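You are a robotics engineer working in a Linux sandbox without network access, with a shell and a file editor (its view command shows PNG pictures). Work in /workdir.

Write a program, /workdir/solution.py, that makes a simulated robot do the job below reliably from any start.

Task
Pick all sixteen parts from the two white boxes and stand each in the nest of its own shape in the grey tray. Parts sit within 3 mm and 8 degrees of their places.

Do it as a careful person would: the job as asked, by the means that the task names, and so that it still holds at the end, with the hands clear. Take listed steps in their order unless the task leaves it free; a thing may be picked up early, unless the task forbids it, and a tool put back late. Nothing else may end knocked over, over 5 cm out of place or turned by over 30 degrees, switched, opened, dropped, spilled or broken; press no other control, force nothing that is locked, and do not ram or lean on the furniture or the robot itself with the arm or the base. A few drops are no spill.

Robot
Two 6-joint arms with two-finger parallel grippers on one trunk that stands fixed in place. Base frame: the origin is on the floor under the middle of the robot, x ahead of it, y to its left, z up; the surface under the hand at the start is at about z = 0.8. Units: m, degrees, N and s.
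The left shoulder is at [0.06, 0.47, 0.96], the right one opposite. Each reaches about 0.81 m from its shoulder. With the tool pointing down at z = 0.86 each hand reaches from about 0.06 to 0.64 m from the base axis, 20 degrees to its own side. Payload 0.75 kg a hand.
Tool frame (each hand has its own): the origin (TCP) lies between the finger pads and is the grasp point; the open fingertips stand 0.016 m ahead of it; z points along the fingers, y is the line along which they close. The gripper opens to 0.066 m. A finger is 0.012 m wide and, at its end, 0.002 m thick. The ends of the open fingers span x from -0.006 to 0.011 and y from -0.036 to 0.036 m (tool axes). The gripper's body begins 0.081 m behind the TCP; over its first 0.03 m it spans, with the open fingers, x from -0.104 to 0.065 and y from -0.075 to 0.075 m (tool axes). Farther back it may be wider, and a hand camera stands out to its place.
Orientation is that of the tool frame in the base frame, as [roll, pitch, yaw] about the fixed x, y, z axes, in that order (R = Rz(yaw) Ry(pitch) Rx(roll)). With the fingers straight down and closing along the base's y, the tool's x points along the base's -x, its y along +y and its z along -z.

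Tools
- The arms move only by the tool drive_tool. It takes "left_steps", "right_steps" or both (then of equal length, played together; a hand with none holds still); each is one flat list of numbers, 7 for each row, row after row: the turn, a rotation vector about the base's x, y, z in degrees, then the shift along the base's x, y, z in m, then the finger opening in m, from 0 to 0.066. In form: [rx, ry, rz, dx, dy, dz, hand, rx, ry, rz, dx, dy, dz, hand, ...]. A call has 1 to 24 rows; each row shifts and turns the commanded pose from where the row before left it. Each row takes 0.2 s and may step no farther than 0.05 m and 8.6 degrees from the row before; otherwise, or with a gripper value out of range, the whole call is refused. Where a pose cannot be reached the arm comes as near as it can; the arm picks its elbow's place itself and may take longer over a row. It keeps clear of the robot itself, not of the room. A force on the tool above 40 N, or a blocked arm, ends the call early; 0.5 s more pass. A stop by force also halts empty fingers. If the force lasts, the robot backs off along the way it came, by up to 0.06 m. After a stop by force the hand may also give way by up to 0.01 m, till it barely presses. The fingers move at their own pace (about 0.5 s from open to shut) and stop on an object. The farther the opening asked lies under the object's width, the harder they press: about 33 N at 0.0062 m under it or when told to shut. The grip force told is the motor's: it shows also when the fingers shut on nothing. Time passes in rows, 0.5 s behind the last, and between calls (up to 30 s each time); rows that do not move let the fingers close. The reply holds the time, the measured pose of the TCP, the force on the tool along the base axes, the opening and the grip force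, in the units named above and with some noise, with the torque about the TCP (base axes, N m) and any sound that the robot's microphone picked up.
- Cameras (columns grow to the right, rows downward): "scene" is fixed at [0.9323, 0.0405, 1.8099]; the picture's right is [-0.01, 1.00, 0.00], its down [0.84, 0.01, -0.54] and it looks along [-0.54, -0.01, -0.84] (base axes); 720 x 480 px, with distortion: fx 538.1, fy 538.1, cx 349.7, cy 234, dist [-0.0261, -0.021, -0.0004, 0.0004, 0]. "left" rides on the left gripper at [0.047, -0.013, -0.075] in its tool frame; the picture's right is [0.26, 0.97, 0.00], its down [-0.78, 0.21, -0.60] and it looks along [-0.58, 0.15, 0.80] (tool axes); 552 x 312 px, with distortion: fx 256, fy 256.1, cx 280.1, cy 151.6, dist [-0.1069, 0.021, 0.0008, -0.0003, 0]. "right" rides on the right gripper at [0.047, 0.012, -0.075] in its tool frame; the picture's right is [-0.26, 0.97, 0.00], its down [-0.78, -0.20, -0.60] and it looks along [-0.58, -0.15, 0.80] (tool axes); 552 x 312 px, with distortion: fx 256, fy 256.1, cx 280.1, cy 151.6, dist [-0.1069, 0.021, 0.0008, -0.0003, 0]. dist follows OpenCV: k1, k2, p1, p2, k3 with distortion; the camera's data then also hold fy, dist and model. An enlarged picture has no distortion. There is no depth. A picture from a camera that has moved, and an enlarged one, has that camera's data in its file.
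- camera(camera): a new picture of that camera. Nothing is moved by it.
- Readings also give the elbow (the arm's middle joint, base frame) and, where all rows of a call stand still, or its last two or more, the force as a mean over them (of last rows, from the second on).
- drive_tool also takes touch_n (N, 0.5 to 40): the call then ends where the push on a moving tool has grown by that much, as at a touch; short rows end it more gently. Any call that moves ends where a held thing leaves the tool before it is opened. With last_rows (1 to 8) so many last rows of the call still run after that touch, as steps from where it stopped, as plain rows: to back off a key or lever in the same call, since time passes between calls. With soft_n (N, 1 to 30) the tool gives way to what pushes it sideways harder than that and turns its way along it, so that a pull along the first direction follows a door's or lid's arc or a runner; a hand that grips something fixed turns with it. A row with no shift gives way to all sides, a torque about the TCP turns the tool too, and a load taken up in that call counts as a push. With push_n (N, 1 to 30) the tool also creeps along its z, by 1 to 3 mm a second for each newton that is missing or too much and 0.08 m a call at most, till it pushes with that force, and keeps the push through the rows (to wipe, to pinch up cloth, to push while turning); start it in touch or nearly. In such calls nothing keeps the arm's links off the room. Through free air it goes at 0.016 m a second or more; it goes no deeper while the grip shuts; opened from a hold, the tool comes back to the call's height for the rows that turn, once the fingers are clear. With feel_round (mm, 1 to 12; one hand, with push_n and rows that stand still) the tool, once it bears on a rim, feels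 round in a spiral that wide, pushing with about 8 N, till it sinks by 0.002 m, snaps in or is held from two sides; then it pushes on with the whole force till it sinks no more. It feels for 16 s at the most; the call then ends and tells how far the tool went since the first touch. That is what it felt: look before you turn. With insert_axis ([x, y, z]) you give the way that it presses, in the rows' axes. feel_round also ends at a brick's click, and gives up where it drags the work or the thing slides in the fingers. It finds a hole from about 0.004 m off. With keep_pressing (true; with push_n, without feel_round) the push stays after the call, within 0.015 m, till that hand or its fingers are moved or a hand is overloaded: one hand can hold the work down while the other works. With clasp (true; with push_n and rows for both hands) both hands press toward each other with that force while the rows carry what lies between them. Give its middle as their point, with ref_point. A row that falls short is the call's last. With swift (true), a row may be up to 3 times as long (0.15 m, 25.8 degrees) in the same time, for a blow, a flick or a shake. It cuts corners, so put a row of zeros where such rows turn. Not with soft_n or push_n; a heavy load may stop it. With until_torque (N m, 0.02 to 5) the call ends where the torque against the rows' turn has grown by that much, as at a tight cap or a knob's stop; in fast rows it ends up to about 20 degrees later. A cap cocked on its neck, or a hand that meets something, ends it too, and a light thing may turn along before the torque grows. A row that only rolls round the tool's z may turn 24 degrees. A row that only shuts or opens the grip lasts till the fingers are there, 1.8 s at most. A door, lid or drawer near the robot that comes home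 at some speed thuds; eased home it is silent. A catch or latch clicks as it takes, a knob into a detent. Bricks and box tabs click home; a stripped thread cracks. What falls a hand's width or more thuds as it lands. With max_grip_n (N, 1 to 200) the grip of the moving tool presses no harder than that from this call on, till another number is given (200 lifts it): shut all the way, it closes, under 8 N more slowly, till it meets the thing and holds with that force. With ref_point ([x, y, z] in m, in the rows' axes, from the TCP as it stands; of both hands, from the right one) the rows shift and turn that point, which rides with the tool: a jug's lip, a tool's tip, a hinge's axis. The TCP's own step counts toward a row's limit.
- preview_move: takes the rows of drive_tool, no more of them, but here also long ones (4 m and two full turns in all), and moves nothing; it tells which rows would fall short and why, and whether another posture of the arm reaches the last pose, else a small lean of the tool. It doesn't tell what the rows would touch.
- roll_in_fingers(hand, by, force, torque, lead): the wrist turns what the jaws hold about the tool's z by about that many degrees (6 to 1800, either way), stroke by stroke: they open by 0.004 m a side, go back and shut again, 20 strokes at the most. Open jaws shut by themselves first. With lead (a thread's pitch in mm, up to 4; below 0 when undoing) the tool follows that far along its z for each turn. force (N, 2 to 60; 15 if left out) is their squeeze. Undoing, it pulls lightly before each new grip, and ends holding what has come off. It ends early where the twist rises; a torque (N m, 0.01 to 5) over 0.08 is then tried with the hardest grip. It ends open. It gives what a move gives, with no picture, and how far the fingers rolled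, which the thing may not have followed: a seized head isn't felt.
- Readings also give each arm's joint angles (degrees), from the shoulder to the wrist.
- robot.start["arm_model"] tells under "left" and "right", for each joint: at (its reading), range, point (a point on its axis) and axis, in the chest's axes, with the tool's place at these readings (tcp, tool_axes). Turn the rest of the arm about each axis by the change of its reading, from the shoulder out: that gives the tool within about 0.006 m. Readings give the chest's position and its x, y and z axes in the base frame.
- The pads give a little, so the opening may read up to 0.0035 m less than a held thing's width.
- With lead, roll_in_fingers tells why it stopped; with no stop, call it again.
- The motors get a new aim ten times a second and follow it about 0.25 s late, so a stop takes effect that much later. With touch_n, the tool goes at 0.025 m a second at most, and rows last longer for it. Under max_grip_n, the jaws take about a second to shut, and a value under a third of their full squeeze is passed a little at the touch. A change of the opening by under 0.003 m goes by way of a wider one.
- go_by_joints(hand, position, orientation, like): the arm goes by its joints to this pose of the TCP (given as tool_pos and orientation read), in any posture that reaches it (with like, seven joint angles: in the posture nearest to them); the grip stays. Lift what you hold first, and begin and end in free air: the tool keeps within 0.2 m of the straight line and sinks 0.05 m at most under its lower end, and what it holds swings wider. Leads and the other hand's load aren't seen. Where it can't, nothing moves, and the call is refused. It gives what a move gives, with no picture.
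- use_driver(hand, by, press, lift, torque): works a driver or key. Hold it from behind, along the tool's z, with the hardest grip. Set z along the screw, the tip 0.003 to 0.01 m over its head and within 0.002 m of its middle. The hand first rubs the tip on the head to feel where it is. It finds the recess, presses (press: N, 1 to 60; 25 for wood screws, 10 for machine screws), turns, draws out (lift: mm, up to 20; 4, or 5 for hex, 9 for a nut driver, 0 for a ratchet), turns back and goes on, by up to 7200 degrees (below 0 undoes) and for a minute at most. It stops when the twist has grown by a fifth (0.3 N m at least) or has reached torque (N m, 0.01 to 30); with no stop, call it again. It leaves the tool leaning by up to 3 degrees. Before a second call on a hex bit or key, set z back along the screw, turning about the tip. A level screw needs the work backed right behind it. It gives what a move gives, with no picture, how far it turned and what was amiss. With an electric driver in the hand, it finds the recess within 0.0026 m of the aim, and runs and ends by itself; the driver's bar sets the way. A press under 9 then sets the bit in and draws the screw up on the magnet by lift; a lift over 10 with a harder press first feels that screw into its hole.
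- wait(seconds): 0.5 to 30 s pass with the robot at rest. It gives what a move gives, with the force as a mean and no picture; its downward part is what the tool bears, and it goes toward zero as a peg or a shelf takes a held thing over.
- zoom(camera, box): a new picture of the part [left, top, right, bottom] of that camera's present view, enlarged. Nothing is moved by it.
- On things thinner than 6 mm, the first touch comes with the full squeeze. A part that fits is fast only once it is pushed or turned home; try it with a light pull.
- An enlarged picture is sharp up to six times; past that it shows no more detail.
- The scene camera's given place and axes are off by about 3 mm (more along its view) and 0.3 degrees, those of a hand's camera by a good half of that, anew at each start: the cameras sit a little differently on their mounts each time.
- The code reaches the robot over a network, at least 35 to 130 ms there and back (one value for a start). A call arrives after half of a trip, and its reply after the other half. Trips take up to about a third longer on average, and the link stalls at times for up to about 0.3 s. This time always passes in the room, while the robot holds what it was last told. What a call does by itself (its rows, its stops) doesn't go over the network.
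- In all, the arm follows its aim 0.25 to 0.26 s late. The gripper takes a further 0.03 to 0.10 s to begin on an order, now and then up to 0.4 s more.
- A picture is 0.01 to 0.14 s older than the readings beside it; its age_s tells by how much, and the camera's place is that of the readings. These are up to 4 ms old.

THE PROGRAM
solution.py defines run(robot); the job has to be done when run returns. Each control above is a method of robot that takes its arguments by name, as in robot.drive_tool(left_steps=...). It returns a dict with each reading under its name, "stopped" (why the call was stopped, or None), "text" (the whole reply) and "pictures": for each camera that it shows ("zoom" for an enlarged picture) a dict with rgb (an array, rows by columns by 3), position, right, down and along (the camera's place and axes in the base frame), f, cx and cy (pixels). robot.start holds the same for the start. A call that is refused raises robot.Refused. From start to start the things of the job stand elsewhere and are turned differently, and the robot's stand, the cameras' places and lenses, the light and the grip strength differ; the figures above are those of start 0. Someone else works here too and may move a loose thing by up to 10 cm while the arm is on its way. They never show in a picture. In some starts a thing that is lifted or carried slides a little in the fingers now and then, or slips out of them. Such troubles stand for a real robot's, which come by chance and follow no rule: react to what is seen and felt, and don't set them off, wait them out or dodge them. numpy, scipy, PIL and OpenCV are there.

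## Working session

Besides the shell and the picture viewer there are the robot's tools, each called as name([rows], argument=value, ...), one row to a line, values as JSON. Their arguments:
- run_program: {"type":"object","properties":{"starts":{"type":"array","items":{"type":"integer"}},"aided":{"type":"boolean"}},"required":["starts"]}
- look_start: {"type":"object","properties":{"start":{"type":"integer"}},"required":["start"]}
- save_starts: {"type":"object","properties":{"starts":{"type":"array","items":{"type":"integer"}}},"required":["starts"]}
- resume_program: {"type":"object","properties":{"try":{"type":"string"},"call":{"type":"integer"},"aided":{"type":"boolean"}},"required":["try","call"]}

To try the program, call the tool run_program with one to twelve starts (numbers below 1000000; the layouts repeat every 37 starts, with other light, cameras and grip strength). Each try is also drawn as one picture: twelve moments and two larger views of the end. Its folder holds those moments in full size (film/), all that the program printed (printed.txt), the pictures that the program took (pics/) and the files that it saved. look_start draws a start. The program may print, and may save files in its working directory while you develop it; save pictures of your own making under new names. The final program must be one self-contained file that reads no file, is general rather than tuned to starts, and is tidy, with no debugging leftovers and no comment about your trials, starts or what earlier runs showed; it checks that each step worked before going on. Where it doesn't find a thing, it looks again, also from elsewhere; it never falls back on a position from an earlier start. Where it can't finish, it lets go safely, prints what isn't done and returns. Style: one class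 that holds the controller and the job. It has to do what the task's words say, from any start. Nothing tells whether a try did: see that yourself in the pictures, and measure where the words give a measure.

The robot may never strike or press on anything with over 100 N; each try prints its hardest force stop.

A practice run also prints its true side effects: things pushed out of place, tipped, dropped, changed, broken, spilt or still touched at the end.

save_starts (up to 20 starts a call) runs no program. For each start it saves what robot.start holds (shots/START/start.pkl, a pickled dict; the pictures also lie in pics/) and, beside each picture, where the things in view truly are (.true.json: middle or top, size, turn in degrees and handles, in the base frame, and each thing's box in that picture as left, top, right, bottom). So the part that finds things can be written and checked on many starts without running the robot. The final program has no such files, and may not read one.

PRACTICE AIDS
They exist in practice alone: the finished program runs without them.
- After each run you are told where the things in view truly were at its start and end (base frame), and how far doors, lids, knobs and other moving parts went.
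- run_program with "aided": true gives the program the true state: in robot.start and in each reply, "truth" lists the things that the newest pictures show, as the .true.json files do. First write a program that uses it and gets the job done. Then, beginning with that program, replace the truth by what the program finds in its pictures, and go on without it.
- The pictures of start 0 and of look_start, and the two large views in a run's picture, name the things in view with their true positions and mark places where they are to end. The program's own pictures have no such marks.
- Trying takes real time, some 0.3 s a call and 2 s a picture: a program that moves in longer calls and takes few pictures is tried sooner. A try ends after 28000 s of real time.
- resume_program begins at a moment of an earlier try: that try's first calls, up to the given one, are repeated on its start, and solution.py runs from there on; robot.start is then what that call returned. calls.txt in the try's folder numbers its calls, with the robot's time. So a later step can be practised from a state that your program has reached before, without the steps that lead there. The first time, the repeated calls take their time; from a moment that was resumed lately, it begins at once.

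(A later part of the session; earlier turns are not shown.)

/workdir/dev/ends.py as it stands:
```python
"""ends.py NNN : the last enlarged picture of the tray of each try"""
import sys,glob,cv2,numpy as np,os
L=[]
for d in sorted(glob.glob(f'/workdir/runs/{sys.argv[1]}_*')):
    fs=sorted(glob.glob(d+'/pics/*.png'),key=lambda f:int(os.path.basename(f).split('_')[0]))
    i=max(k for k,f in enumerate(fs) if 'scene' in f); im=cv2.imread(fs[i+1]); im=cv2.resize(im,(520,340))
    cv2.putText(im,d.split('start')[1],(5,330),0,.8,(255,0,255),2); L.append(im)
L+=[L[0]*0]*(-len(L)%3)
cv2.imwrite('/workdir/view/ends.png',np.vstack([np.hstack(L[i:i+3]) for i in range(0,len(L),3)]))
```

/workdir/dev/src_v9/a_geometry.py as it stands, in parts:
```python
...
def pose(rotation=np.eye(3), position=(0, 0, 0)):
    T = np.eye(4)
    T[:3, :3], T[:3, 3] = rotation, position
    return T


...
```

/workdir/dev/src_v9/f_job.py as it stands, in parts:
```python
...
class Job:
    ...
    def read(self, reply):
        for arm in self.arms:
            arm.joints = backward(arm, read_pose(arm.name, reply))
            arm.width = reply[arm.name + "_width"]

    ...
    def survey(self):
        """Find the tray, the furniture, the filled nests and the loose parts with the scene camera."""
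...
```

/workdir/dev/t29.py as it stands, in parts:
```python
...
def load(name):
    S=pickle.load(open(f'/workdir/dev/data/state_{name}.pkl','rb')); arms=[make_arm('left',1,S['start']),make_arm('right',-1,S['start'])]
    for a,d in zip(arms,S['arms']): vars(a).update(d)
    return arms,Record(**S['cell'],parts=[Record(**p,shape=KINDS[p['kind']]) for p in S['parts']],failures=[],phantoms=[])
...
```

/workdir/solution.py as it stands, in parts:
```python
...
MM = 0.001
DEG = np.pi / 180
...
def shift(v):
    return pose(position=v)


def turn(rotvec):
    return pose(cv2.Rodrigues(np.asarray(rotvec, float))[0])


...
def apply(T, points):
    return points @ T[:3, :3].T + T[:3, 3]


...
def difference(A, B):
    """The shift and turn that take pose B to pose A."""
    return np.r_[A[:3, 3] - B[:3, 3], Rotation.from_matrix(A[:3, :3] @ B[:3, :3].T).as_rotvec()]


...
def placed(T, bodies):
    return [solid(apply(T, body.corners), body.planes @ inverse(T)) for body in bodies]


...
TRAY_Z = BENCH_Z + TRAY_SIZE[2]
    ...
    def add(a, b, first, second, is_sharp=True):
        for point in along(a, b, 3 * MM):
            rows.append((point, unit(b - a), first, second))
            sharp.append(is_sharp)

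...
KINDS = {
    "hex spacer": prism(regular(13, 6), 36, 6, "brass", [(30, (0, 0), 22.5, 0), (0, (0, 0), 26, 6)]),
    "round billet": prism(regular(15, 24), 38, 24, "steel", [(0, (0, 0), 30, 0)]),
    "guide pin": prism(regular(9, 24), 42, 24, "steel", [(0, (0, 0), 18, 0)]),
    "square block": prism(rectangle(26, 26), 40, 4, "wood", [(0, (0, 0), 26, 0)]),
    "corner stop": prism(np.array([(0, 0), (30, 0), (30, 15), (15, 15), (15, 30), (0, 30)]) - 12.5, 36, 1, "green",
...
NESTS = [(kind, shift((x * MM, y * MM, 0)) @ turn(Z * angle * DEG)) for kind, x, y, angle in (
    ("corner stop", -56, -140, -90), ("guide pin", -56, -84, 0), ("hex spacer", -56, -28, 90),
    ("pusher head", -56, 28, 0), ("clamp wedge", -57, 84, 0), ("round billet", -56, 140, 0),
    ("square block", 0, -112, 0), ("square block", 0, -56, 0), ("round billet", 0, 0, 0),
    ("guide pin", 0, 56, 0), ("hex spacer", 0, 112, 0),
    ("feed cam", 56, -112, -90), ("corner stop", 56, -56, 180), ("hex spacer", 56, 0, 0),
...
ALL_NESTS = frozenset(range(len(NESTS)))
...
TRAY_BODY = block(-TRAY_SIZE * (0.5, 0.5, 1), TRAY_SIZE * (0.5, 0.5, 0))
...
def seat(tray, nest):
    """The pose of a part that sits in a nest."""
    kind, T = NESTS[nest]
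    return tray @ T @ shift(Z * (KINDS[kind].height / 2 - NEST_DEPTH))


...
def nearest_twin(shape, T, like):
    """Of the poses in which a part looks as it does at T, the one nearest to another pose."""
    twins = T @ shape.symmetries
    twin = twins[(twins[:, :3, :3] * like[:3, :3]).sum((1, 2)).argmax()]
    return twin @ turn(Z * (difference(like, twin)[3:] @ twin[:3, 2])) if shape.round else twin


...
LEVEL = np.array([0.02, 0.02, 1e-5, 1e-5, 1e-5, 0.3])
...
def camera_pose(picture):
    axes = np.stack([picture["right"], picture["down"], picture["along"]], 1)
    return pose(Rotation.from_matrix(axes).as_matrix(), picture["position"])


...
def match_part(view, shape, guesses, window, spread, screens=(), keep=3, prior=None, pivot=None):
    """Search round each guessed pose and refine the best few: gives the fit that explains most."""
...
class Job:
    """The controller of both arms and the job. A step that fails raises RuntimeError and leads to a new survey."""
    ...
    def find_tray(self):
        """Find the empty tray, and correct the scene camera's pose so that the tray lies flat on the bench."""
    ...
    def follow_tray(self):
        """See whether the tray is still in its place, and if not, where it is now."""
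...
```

```bash
cd /workdir && OMP_NUM_THREADS=1 python3 dev/ends.py 036 && cat > dev/t72.py <<'E'
import runpy,numpy as np,glob,os,json,cv2
globals().update(runpy.run_path('solution.py'))
K=['hex spacer']*3+['round billet']*2+['guide pin']*2+['square block']*2+['corner stop']*2+['clamp wedge']*2+['feed cam']*2
D={3053:"453 77 -91;510 76 -61;455 189 58;396 51 29;400 219 91;453 77 59;454 134 -61;395 -5 -158;452 21 89;451 -34 -1;506 17 179;396 -63 -91;398 162 88;511 130 178;516 187 -90;507 -40 179",
3034:"410 -40 -90;354 -69 150;466 -39 -120;410 72 119;353 100 -45;410 -40 -50;354 -125 77;410 16 81;409 -95 -90;410 -151 180;463 -98 180;356 -183 -90;353 44 90;466 15 179;466 -157 180;471 72 -91",
3036:"510 60 -90;567 60 -60;454 31 -30;509 172 -59;509 60 -82;453 200 153;509 116 111;454 -24 -74;511 -51 -89;510 4 0;563 1 180;457 -82 -90;566 114 180;453 144 90;570 172 -90;566 -57 -180",
3037:"475 -1 -89;532 1 1;420 -31 -149;471 111 -178;415 137 120;475 -1 25;421 -87 -97;474 55 -63;477 -57 -89;478 -113 -179;529 -59 -178;425 -144 -89;416 81 91;529 56 -179;533 112 -89;534 -115 -179",
3041:"468 -58 -92;411 -84 88;472 53 -123;524 -60 58;468 -59 -138;416 84 52;470 -3 -123;408 -140 5;465 -115 88;463 -171 -92;519 -119 178;409 -199 -92;414 28 88;526 -6 178;520 -177 179;532 51 -92",
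3042:"425 31 87;419 -81 57;483 55 147;368 33 -63;475 -112 -130;425 30 134;422 -25 -54;485 111 81;428 87 -93;430 142 -93;374 91 -3;485 171 88;477 -55 -93;367 -20 -3;360 -77 88;375 151 -3",
3045:"553 -75 -93;494 -99 27;608 -77 -63;559 36 -4;553 -75 122;505 68 157;492 -156 -94;556 -19 -142;545 -187 -93;549 -131 -93;603 -135 177;491 -214 -93;501 12 87;613 -22 177;602 -194 177;620 33 -94",
3046:"431 132 90;431 20 -120;487 160 90;375 132 180;486 -8 10;431 131 -148;487 216 56;431 75 -113;432 188 180;431 243 90;378 190 -1;485 273 90;375 77 -1;488 48 -90;370 19 90;376 249 -1",
3047:"449 -48 -89;505 -48 61;449 63 -120;394 -77 31;450 -48 -42;392 92 26;394 -132 152;449 8 -62;450 -104 1;450 -160 91;503 -106 -179;397 -191 -90;392 34 91;505 8 -180;509 64 -91;506 -164 -179",
3048:"410 -40 -90;467 -40 0;354 -68 -150;410 72 -180;410 -41 178;353 100 3;410 15 36;355 -125 148;410 -152 180;410 -96 -179;464 -99 -179;356 -182 -90;354 44 90;467 16 -180;471 73 -90;466 -156 -179",
3049:"375 0 -91;432 -1 -122;377 112 -1;319 -26 29;375 -1 79;321 141 138;318 -84 -87;376 56 -70;375 -55 89;373 -111 179;428 -60 180;319 -142 -91;319 85 89;433 54 179;438 112 -89;429 -117 179",
3050:"412 -51 -90;355 -80 -150;468 -52 0;412 60 -60;357 89 150;413 -52 -73;413 4 -8;356 -136 -156;411 -107 90;411 -164 -90;358 -194 -90;465 -110 180;355 33 90;468 4 -180;468 -168 -176;473 61 -91"}
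for s,t in D.items():
    R=np.array([r.split() for r in t.split(';')],float); tray=shift(np.r_[R[0,:2]*MM,TRAY_Z])@turn(Z*(R[0,2]+90)*DEG); off=[];ang=[];used=set()
    for k,r in zip(K,R[1:]):
        sh=KINDS[k]; mid=np.r_[(sh.outline.min(0)+sh.outline.max(0))/2,0]
        dd,n=min((np.linalg.norm(apply(seat(tray,n),mid)[:2]/MM-r[:2]),n) for n in ALL_NESTS if NESTS[n][0]==k); used.add(n)
        P=seat(tray,n); per=360/sh.turns; a=(r[2]-np.degrees(np.arctan2(P[1,0],P[0,0]))+per/2)%per-per/2
        off.append(dd); ang.append(0 if sh.round else abs(a))
    d=f'runs/036_start{s}/pics/'; fs=sorted(glob.glob(d+'*.png'),key=lambda f:int(os.path.basename(f).split('_')[0]))
    def pic(f):
        j=json.load(open(f[:-4]+'.json')); j['rgb']=cv2.imread(f)[:,:,::-1].copy(); return {k:(np.array(v) if isinstance(v,list) else v) for k,v in j.items()}
    I=[k for k,f in enumerate(fs) if 'scene' in f and '000_' not in f]
    class F:
        def camera(s,camera): return {'pictures':{'scene':pic(fs[s.i])}}
        def zoom(s,camera,box): return {'pictures':{'zoom':pic(next(f for f in fs[s.i:] if 'zoom' in f))}}
    job=Job.__new__(Job); job.robot=F(); job.robot.i=I[0]; job.scene_camera=camera_pose(pic(fs[I[0]])); job.scene=None; job.cell=Record(tray=None,filled=set(ALL_NESTS))
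    job.find_tray(); job.robot.i=I[-1]; v=job.follow_tray(); T=job.cell.tray; P=seat(T,3); sh=KINDS['pusher head']
    m=match_part(v,sh,[P],4*MM,LEVEL,placed(T,[TRAY_BODY]),prior=P); o,a=np.linalg.norm(difference(nearest_twin(sh,m.pose,P),P).reshape(2,3),axis=1)
    print(s,len(used),'nests; worst %.1f mm %.0f deg;'%(max(off),max(ang)),'pusher head %.1f mm %.1f deg score %.2f'%(o/MM,a/DEG,m.score))
E
OMP_NUM_THREADS=1 python3 dev/t72.py; cmp solution.py runs/036_start3050/solution.py && echo same; cat runs/036_start3050/printed.txt
```

```text
3053 15 nests; worst 1.9 mm 90 deg; pusher head 1.0 mm 0.1 deg score 0.80
3034 15 nests; worst 1.4 mm 91 deg; pusher head 0.6 mm 0.2 deg score 0.89
3036 15 nests; worst 1.4 mm 90 deg; pusher head 0.8 mm 0.3 deg score 0.86
3037 15 nests; worst 2.0 mm 90 deg; pusher head 0.8 mm 0.3 deg score 0.89
3041 15 nests; worst 1.5 mm 90 deg; pusher head 0.8 mm 0.4 deg score 0.89
3042 15 nests; worst 1.4 mm 90 deg; pusher head 0.9 mm 0.1 deg score 0.89
3045 15 nests; worst 2.1 mm 91 deg; pusher head 0.5 mm 0.5 deg score 0.94
3046 15 nests; worst 1.6 mm 91 deg; pusher head 1.0 mm 0.1 deg score 0.95
3047 15 nests; worst 2.2 mm 92 deg; pusher head 0.6 mm 0.1 deg score 0.86
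3048 15 nests; worst 1.4 mm 90 deg; pusher head 0.6 mm 0.1 deg score 0.89
3049 15 nests; worst 1.4 mm 90 deg; pusher head 0.6 mm 0.3 deg score 0.94
3050 15 nests; worst 1.4 mm 91 deg; pusher head 0.9 mm 0.6 deg score 0.84
same
Looking again, because the round billet is not in the fingers.
Looking again, because the left arm was stopped (stopped in row 17 (left hand): the held thing left the tool; the commanded pose is now the measured one).
Looking again, because the square block is not where it was seen.
Looking again, because the square block is not where it was seen.
Looking again, because the square block is not where it was seen.
All sixteen parts stand in their nests.
```

View /workdir/view/ends.png

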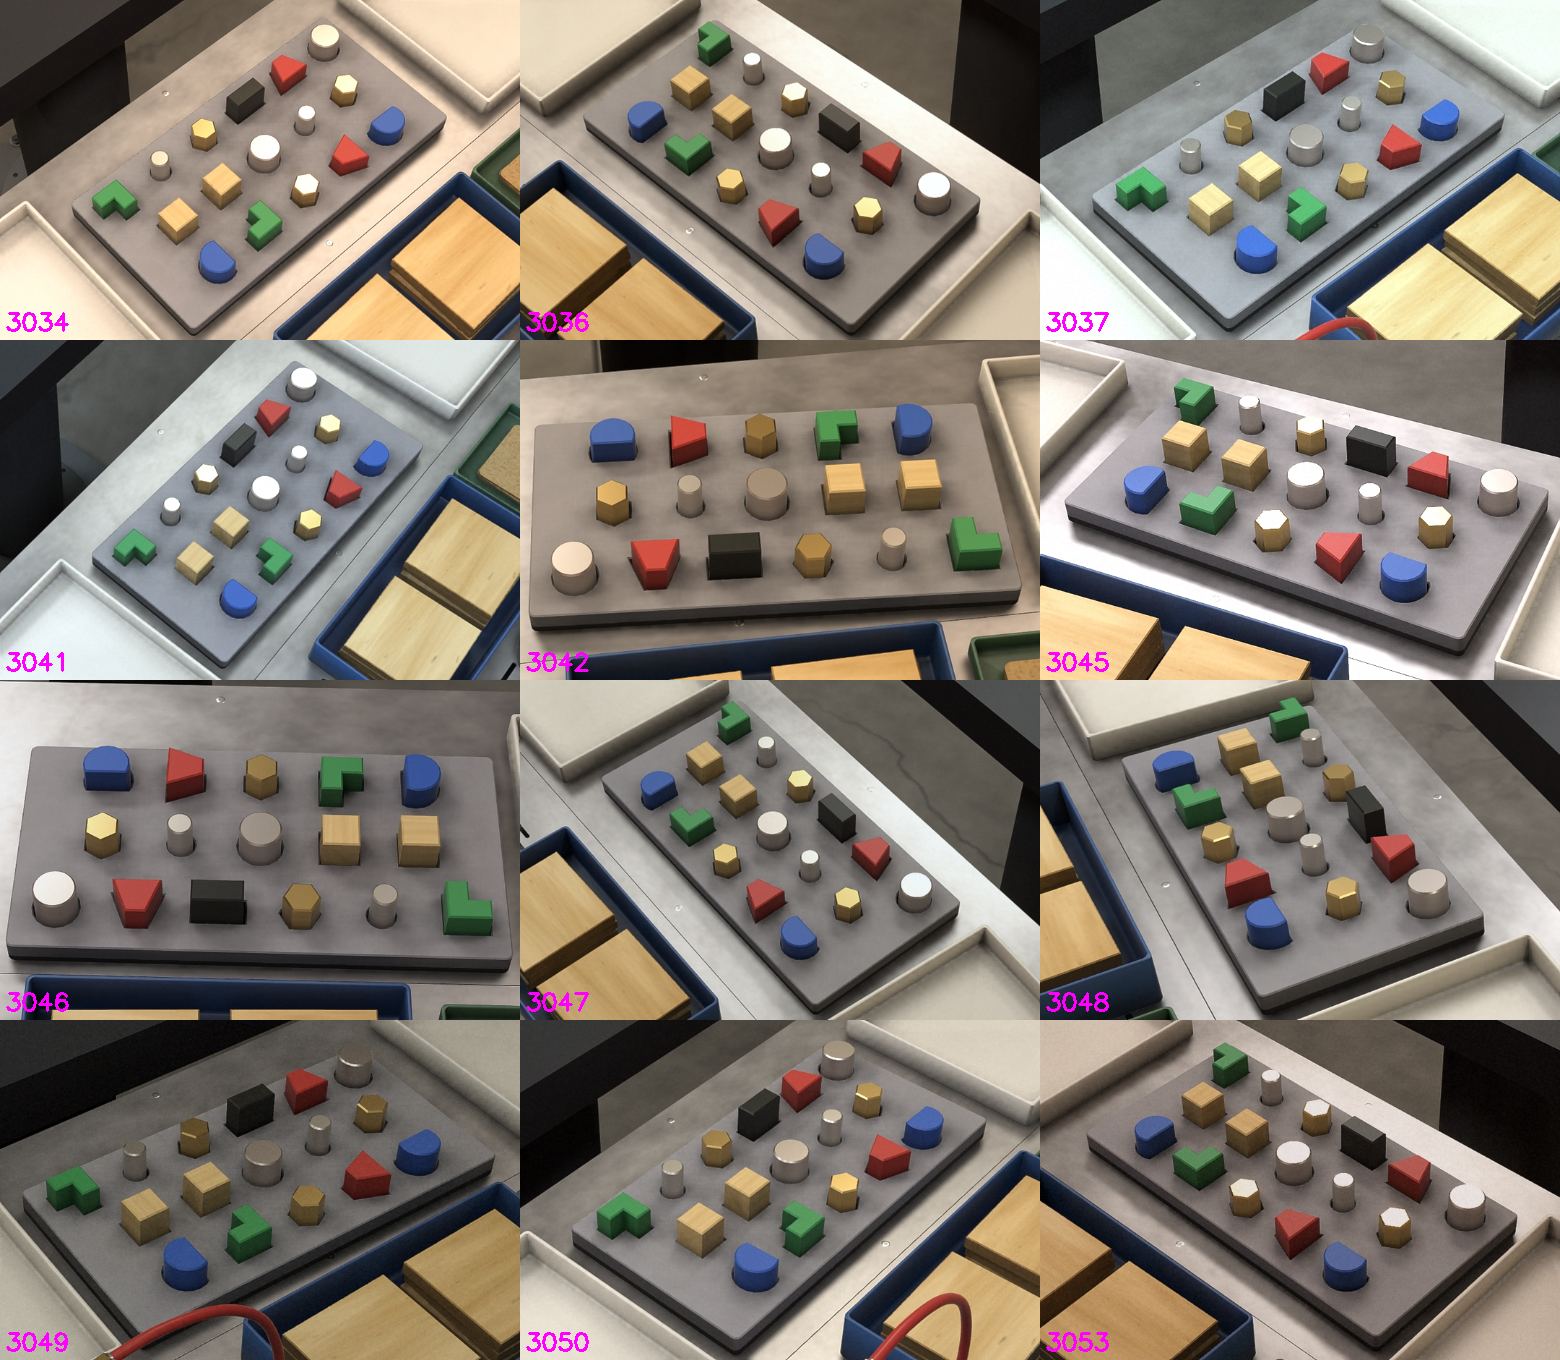

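View /workdir/runs/036_start3050/film.png

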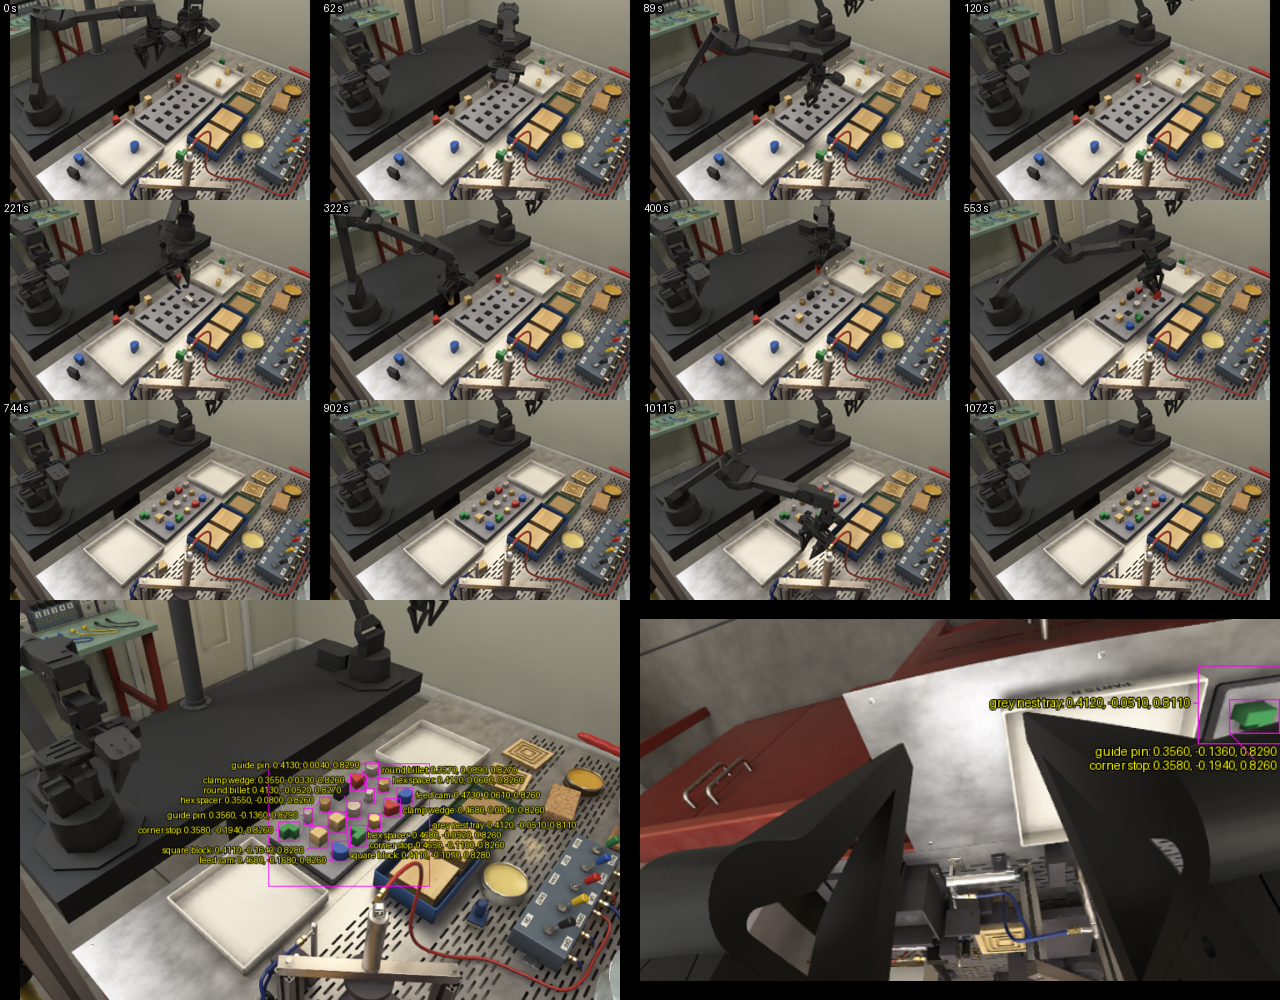

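```bash
cd /workdir && cat > dev/t73.py <<'E'
import sys
sys.argv=['','035_start3016','5']
exec(open('dev/t70.py').read().split('for n in sys.argv[2:]')[0])
job.robot.n=5; job.survey()
print('truth: wedge -20 (y .37), 80 (y -.43); cam -84 (x .55), 128 (x .40); corner stop 5')
for p in cell.parts:
    if p.shape.turns==1: print(p.kind,p.pose[:2,3].round(2),round(np.degrees(np.arctan2(p.pose[1,0],p.pose[0,0]))),round(p.pose[2,2]))
E
OMP_NUM_THREADS=1 python3 dev/t73.py
sed -i "s/a=(r\[2\]-np.degrees/a=(r[2]+{'clamp wedge':-90,'feed cam':90}.get(k,0)-np.degrees/" dev/t72.py && OMP_NUM_THREADS=1 python3 dev/t72.py
python3 - <<'E'
import cv2,numpy as np,glob,os
L=[]
for s in (3036,3037,3041,3046,3047,3048,3050):
    d=f'/workdir/runs/036_start{s}/'
    calls=[l.split() for l in open(d+'calls.txt') if l[0].isdigit()]
    fs=[f for f in sorted(glob.glob(d+'pics/*.png'),key=lambda f:int(os.path.basename(f).split('_')[0])) if '/000_' not in f]
    I=[k for k,f in enumerate(fs) if 'scene' in f][3:-1]
    for k in I:
        h=[f for f in fs[:k] if 'left' in f or 'right' in f][-1]
        im=cv2.resize(cv2.imread(h),(368,208)); cv2.putText(im,f'{s} '+os.path.basename(h)[:-4],(5,200),0,.6,(255,0,255),2); L.append(im)
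L+=[L[0]*0]*(-len(L)%4)
cv2.imwrite('/workdir/view/inc.png',np.vstack([np.hstack(L[i:i+4]) for i in range(0,len(L),4)]))
E
```

```text
truth: wedge -20 (y .37), 80 (y -.43); cam -84 (x .55), 128 (x .40); corner stop 5
clamp wedge [0.55 0.37] -109 1
corner stop [0.51 0.56] 5 1
feed cam [ 0.54 -0.23] 8 1
clamp wedge [ 0.44 -0.43] -10 1
feed cam [ 0.4  -0.25] -142 1
3053 15 nests; worst 1.9 mm 1 deg; pusher head 1.0 mm 0.1 deg score 0.80
3034 15 nests; worst 1.4 mm 1 deg; pusher head 0.6 mm 0.2 deg score 0.89
3036 15 nests; worst 1.4 mm 1 deg; pusher head 0.8 mm 0.3 deg score 0.86
3037 15 nests; worst 2.0 mm 1 deg; pusher head 0.8 mm 0.3 deg score 0.89
3041 15 nests; worst 1.5 mm 1 deg; pusher head 0.8 mm 0.4 deg score 0.89
3042 15 nests; worst 1.4 mm 1 deg; pusher head 0.9 mm 0.1 deg score 0.89
3045 15 nests; worst 2.1 mm 1 deg; pusher head 0.5 mm 0.5 deg score 0.94
3046 15 nests; worst 1.6 mm 1 deg; pusher head 1.0 mm 0.1 deg score 0.95
3047 15 nests; worst 2.2 mm 2 deg; pusher head 0.6 mm 0.1 deg score 0.86
3048 15 nests; worst 1.4 mm 1 deg; pusher head 0.6 mm 0.1 deg score 0.89
3049 15 nests; worst 1.4 mm 2 deg; pusher head 0.6 mm 0.3 deg score 0.94
3050 15 nests; worst 1.4 mm 4 deg; pusher head 0.9 mm 0.6 deg score 0.84
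```

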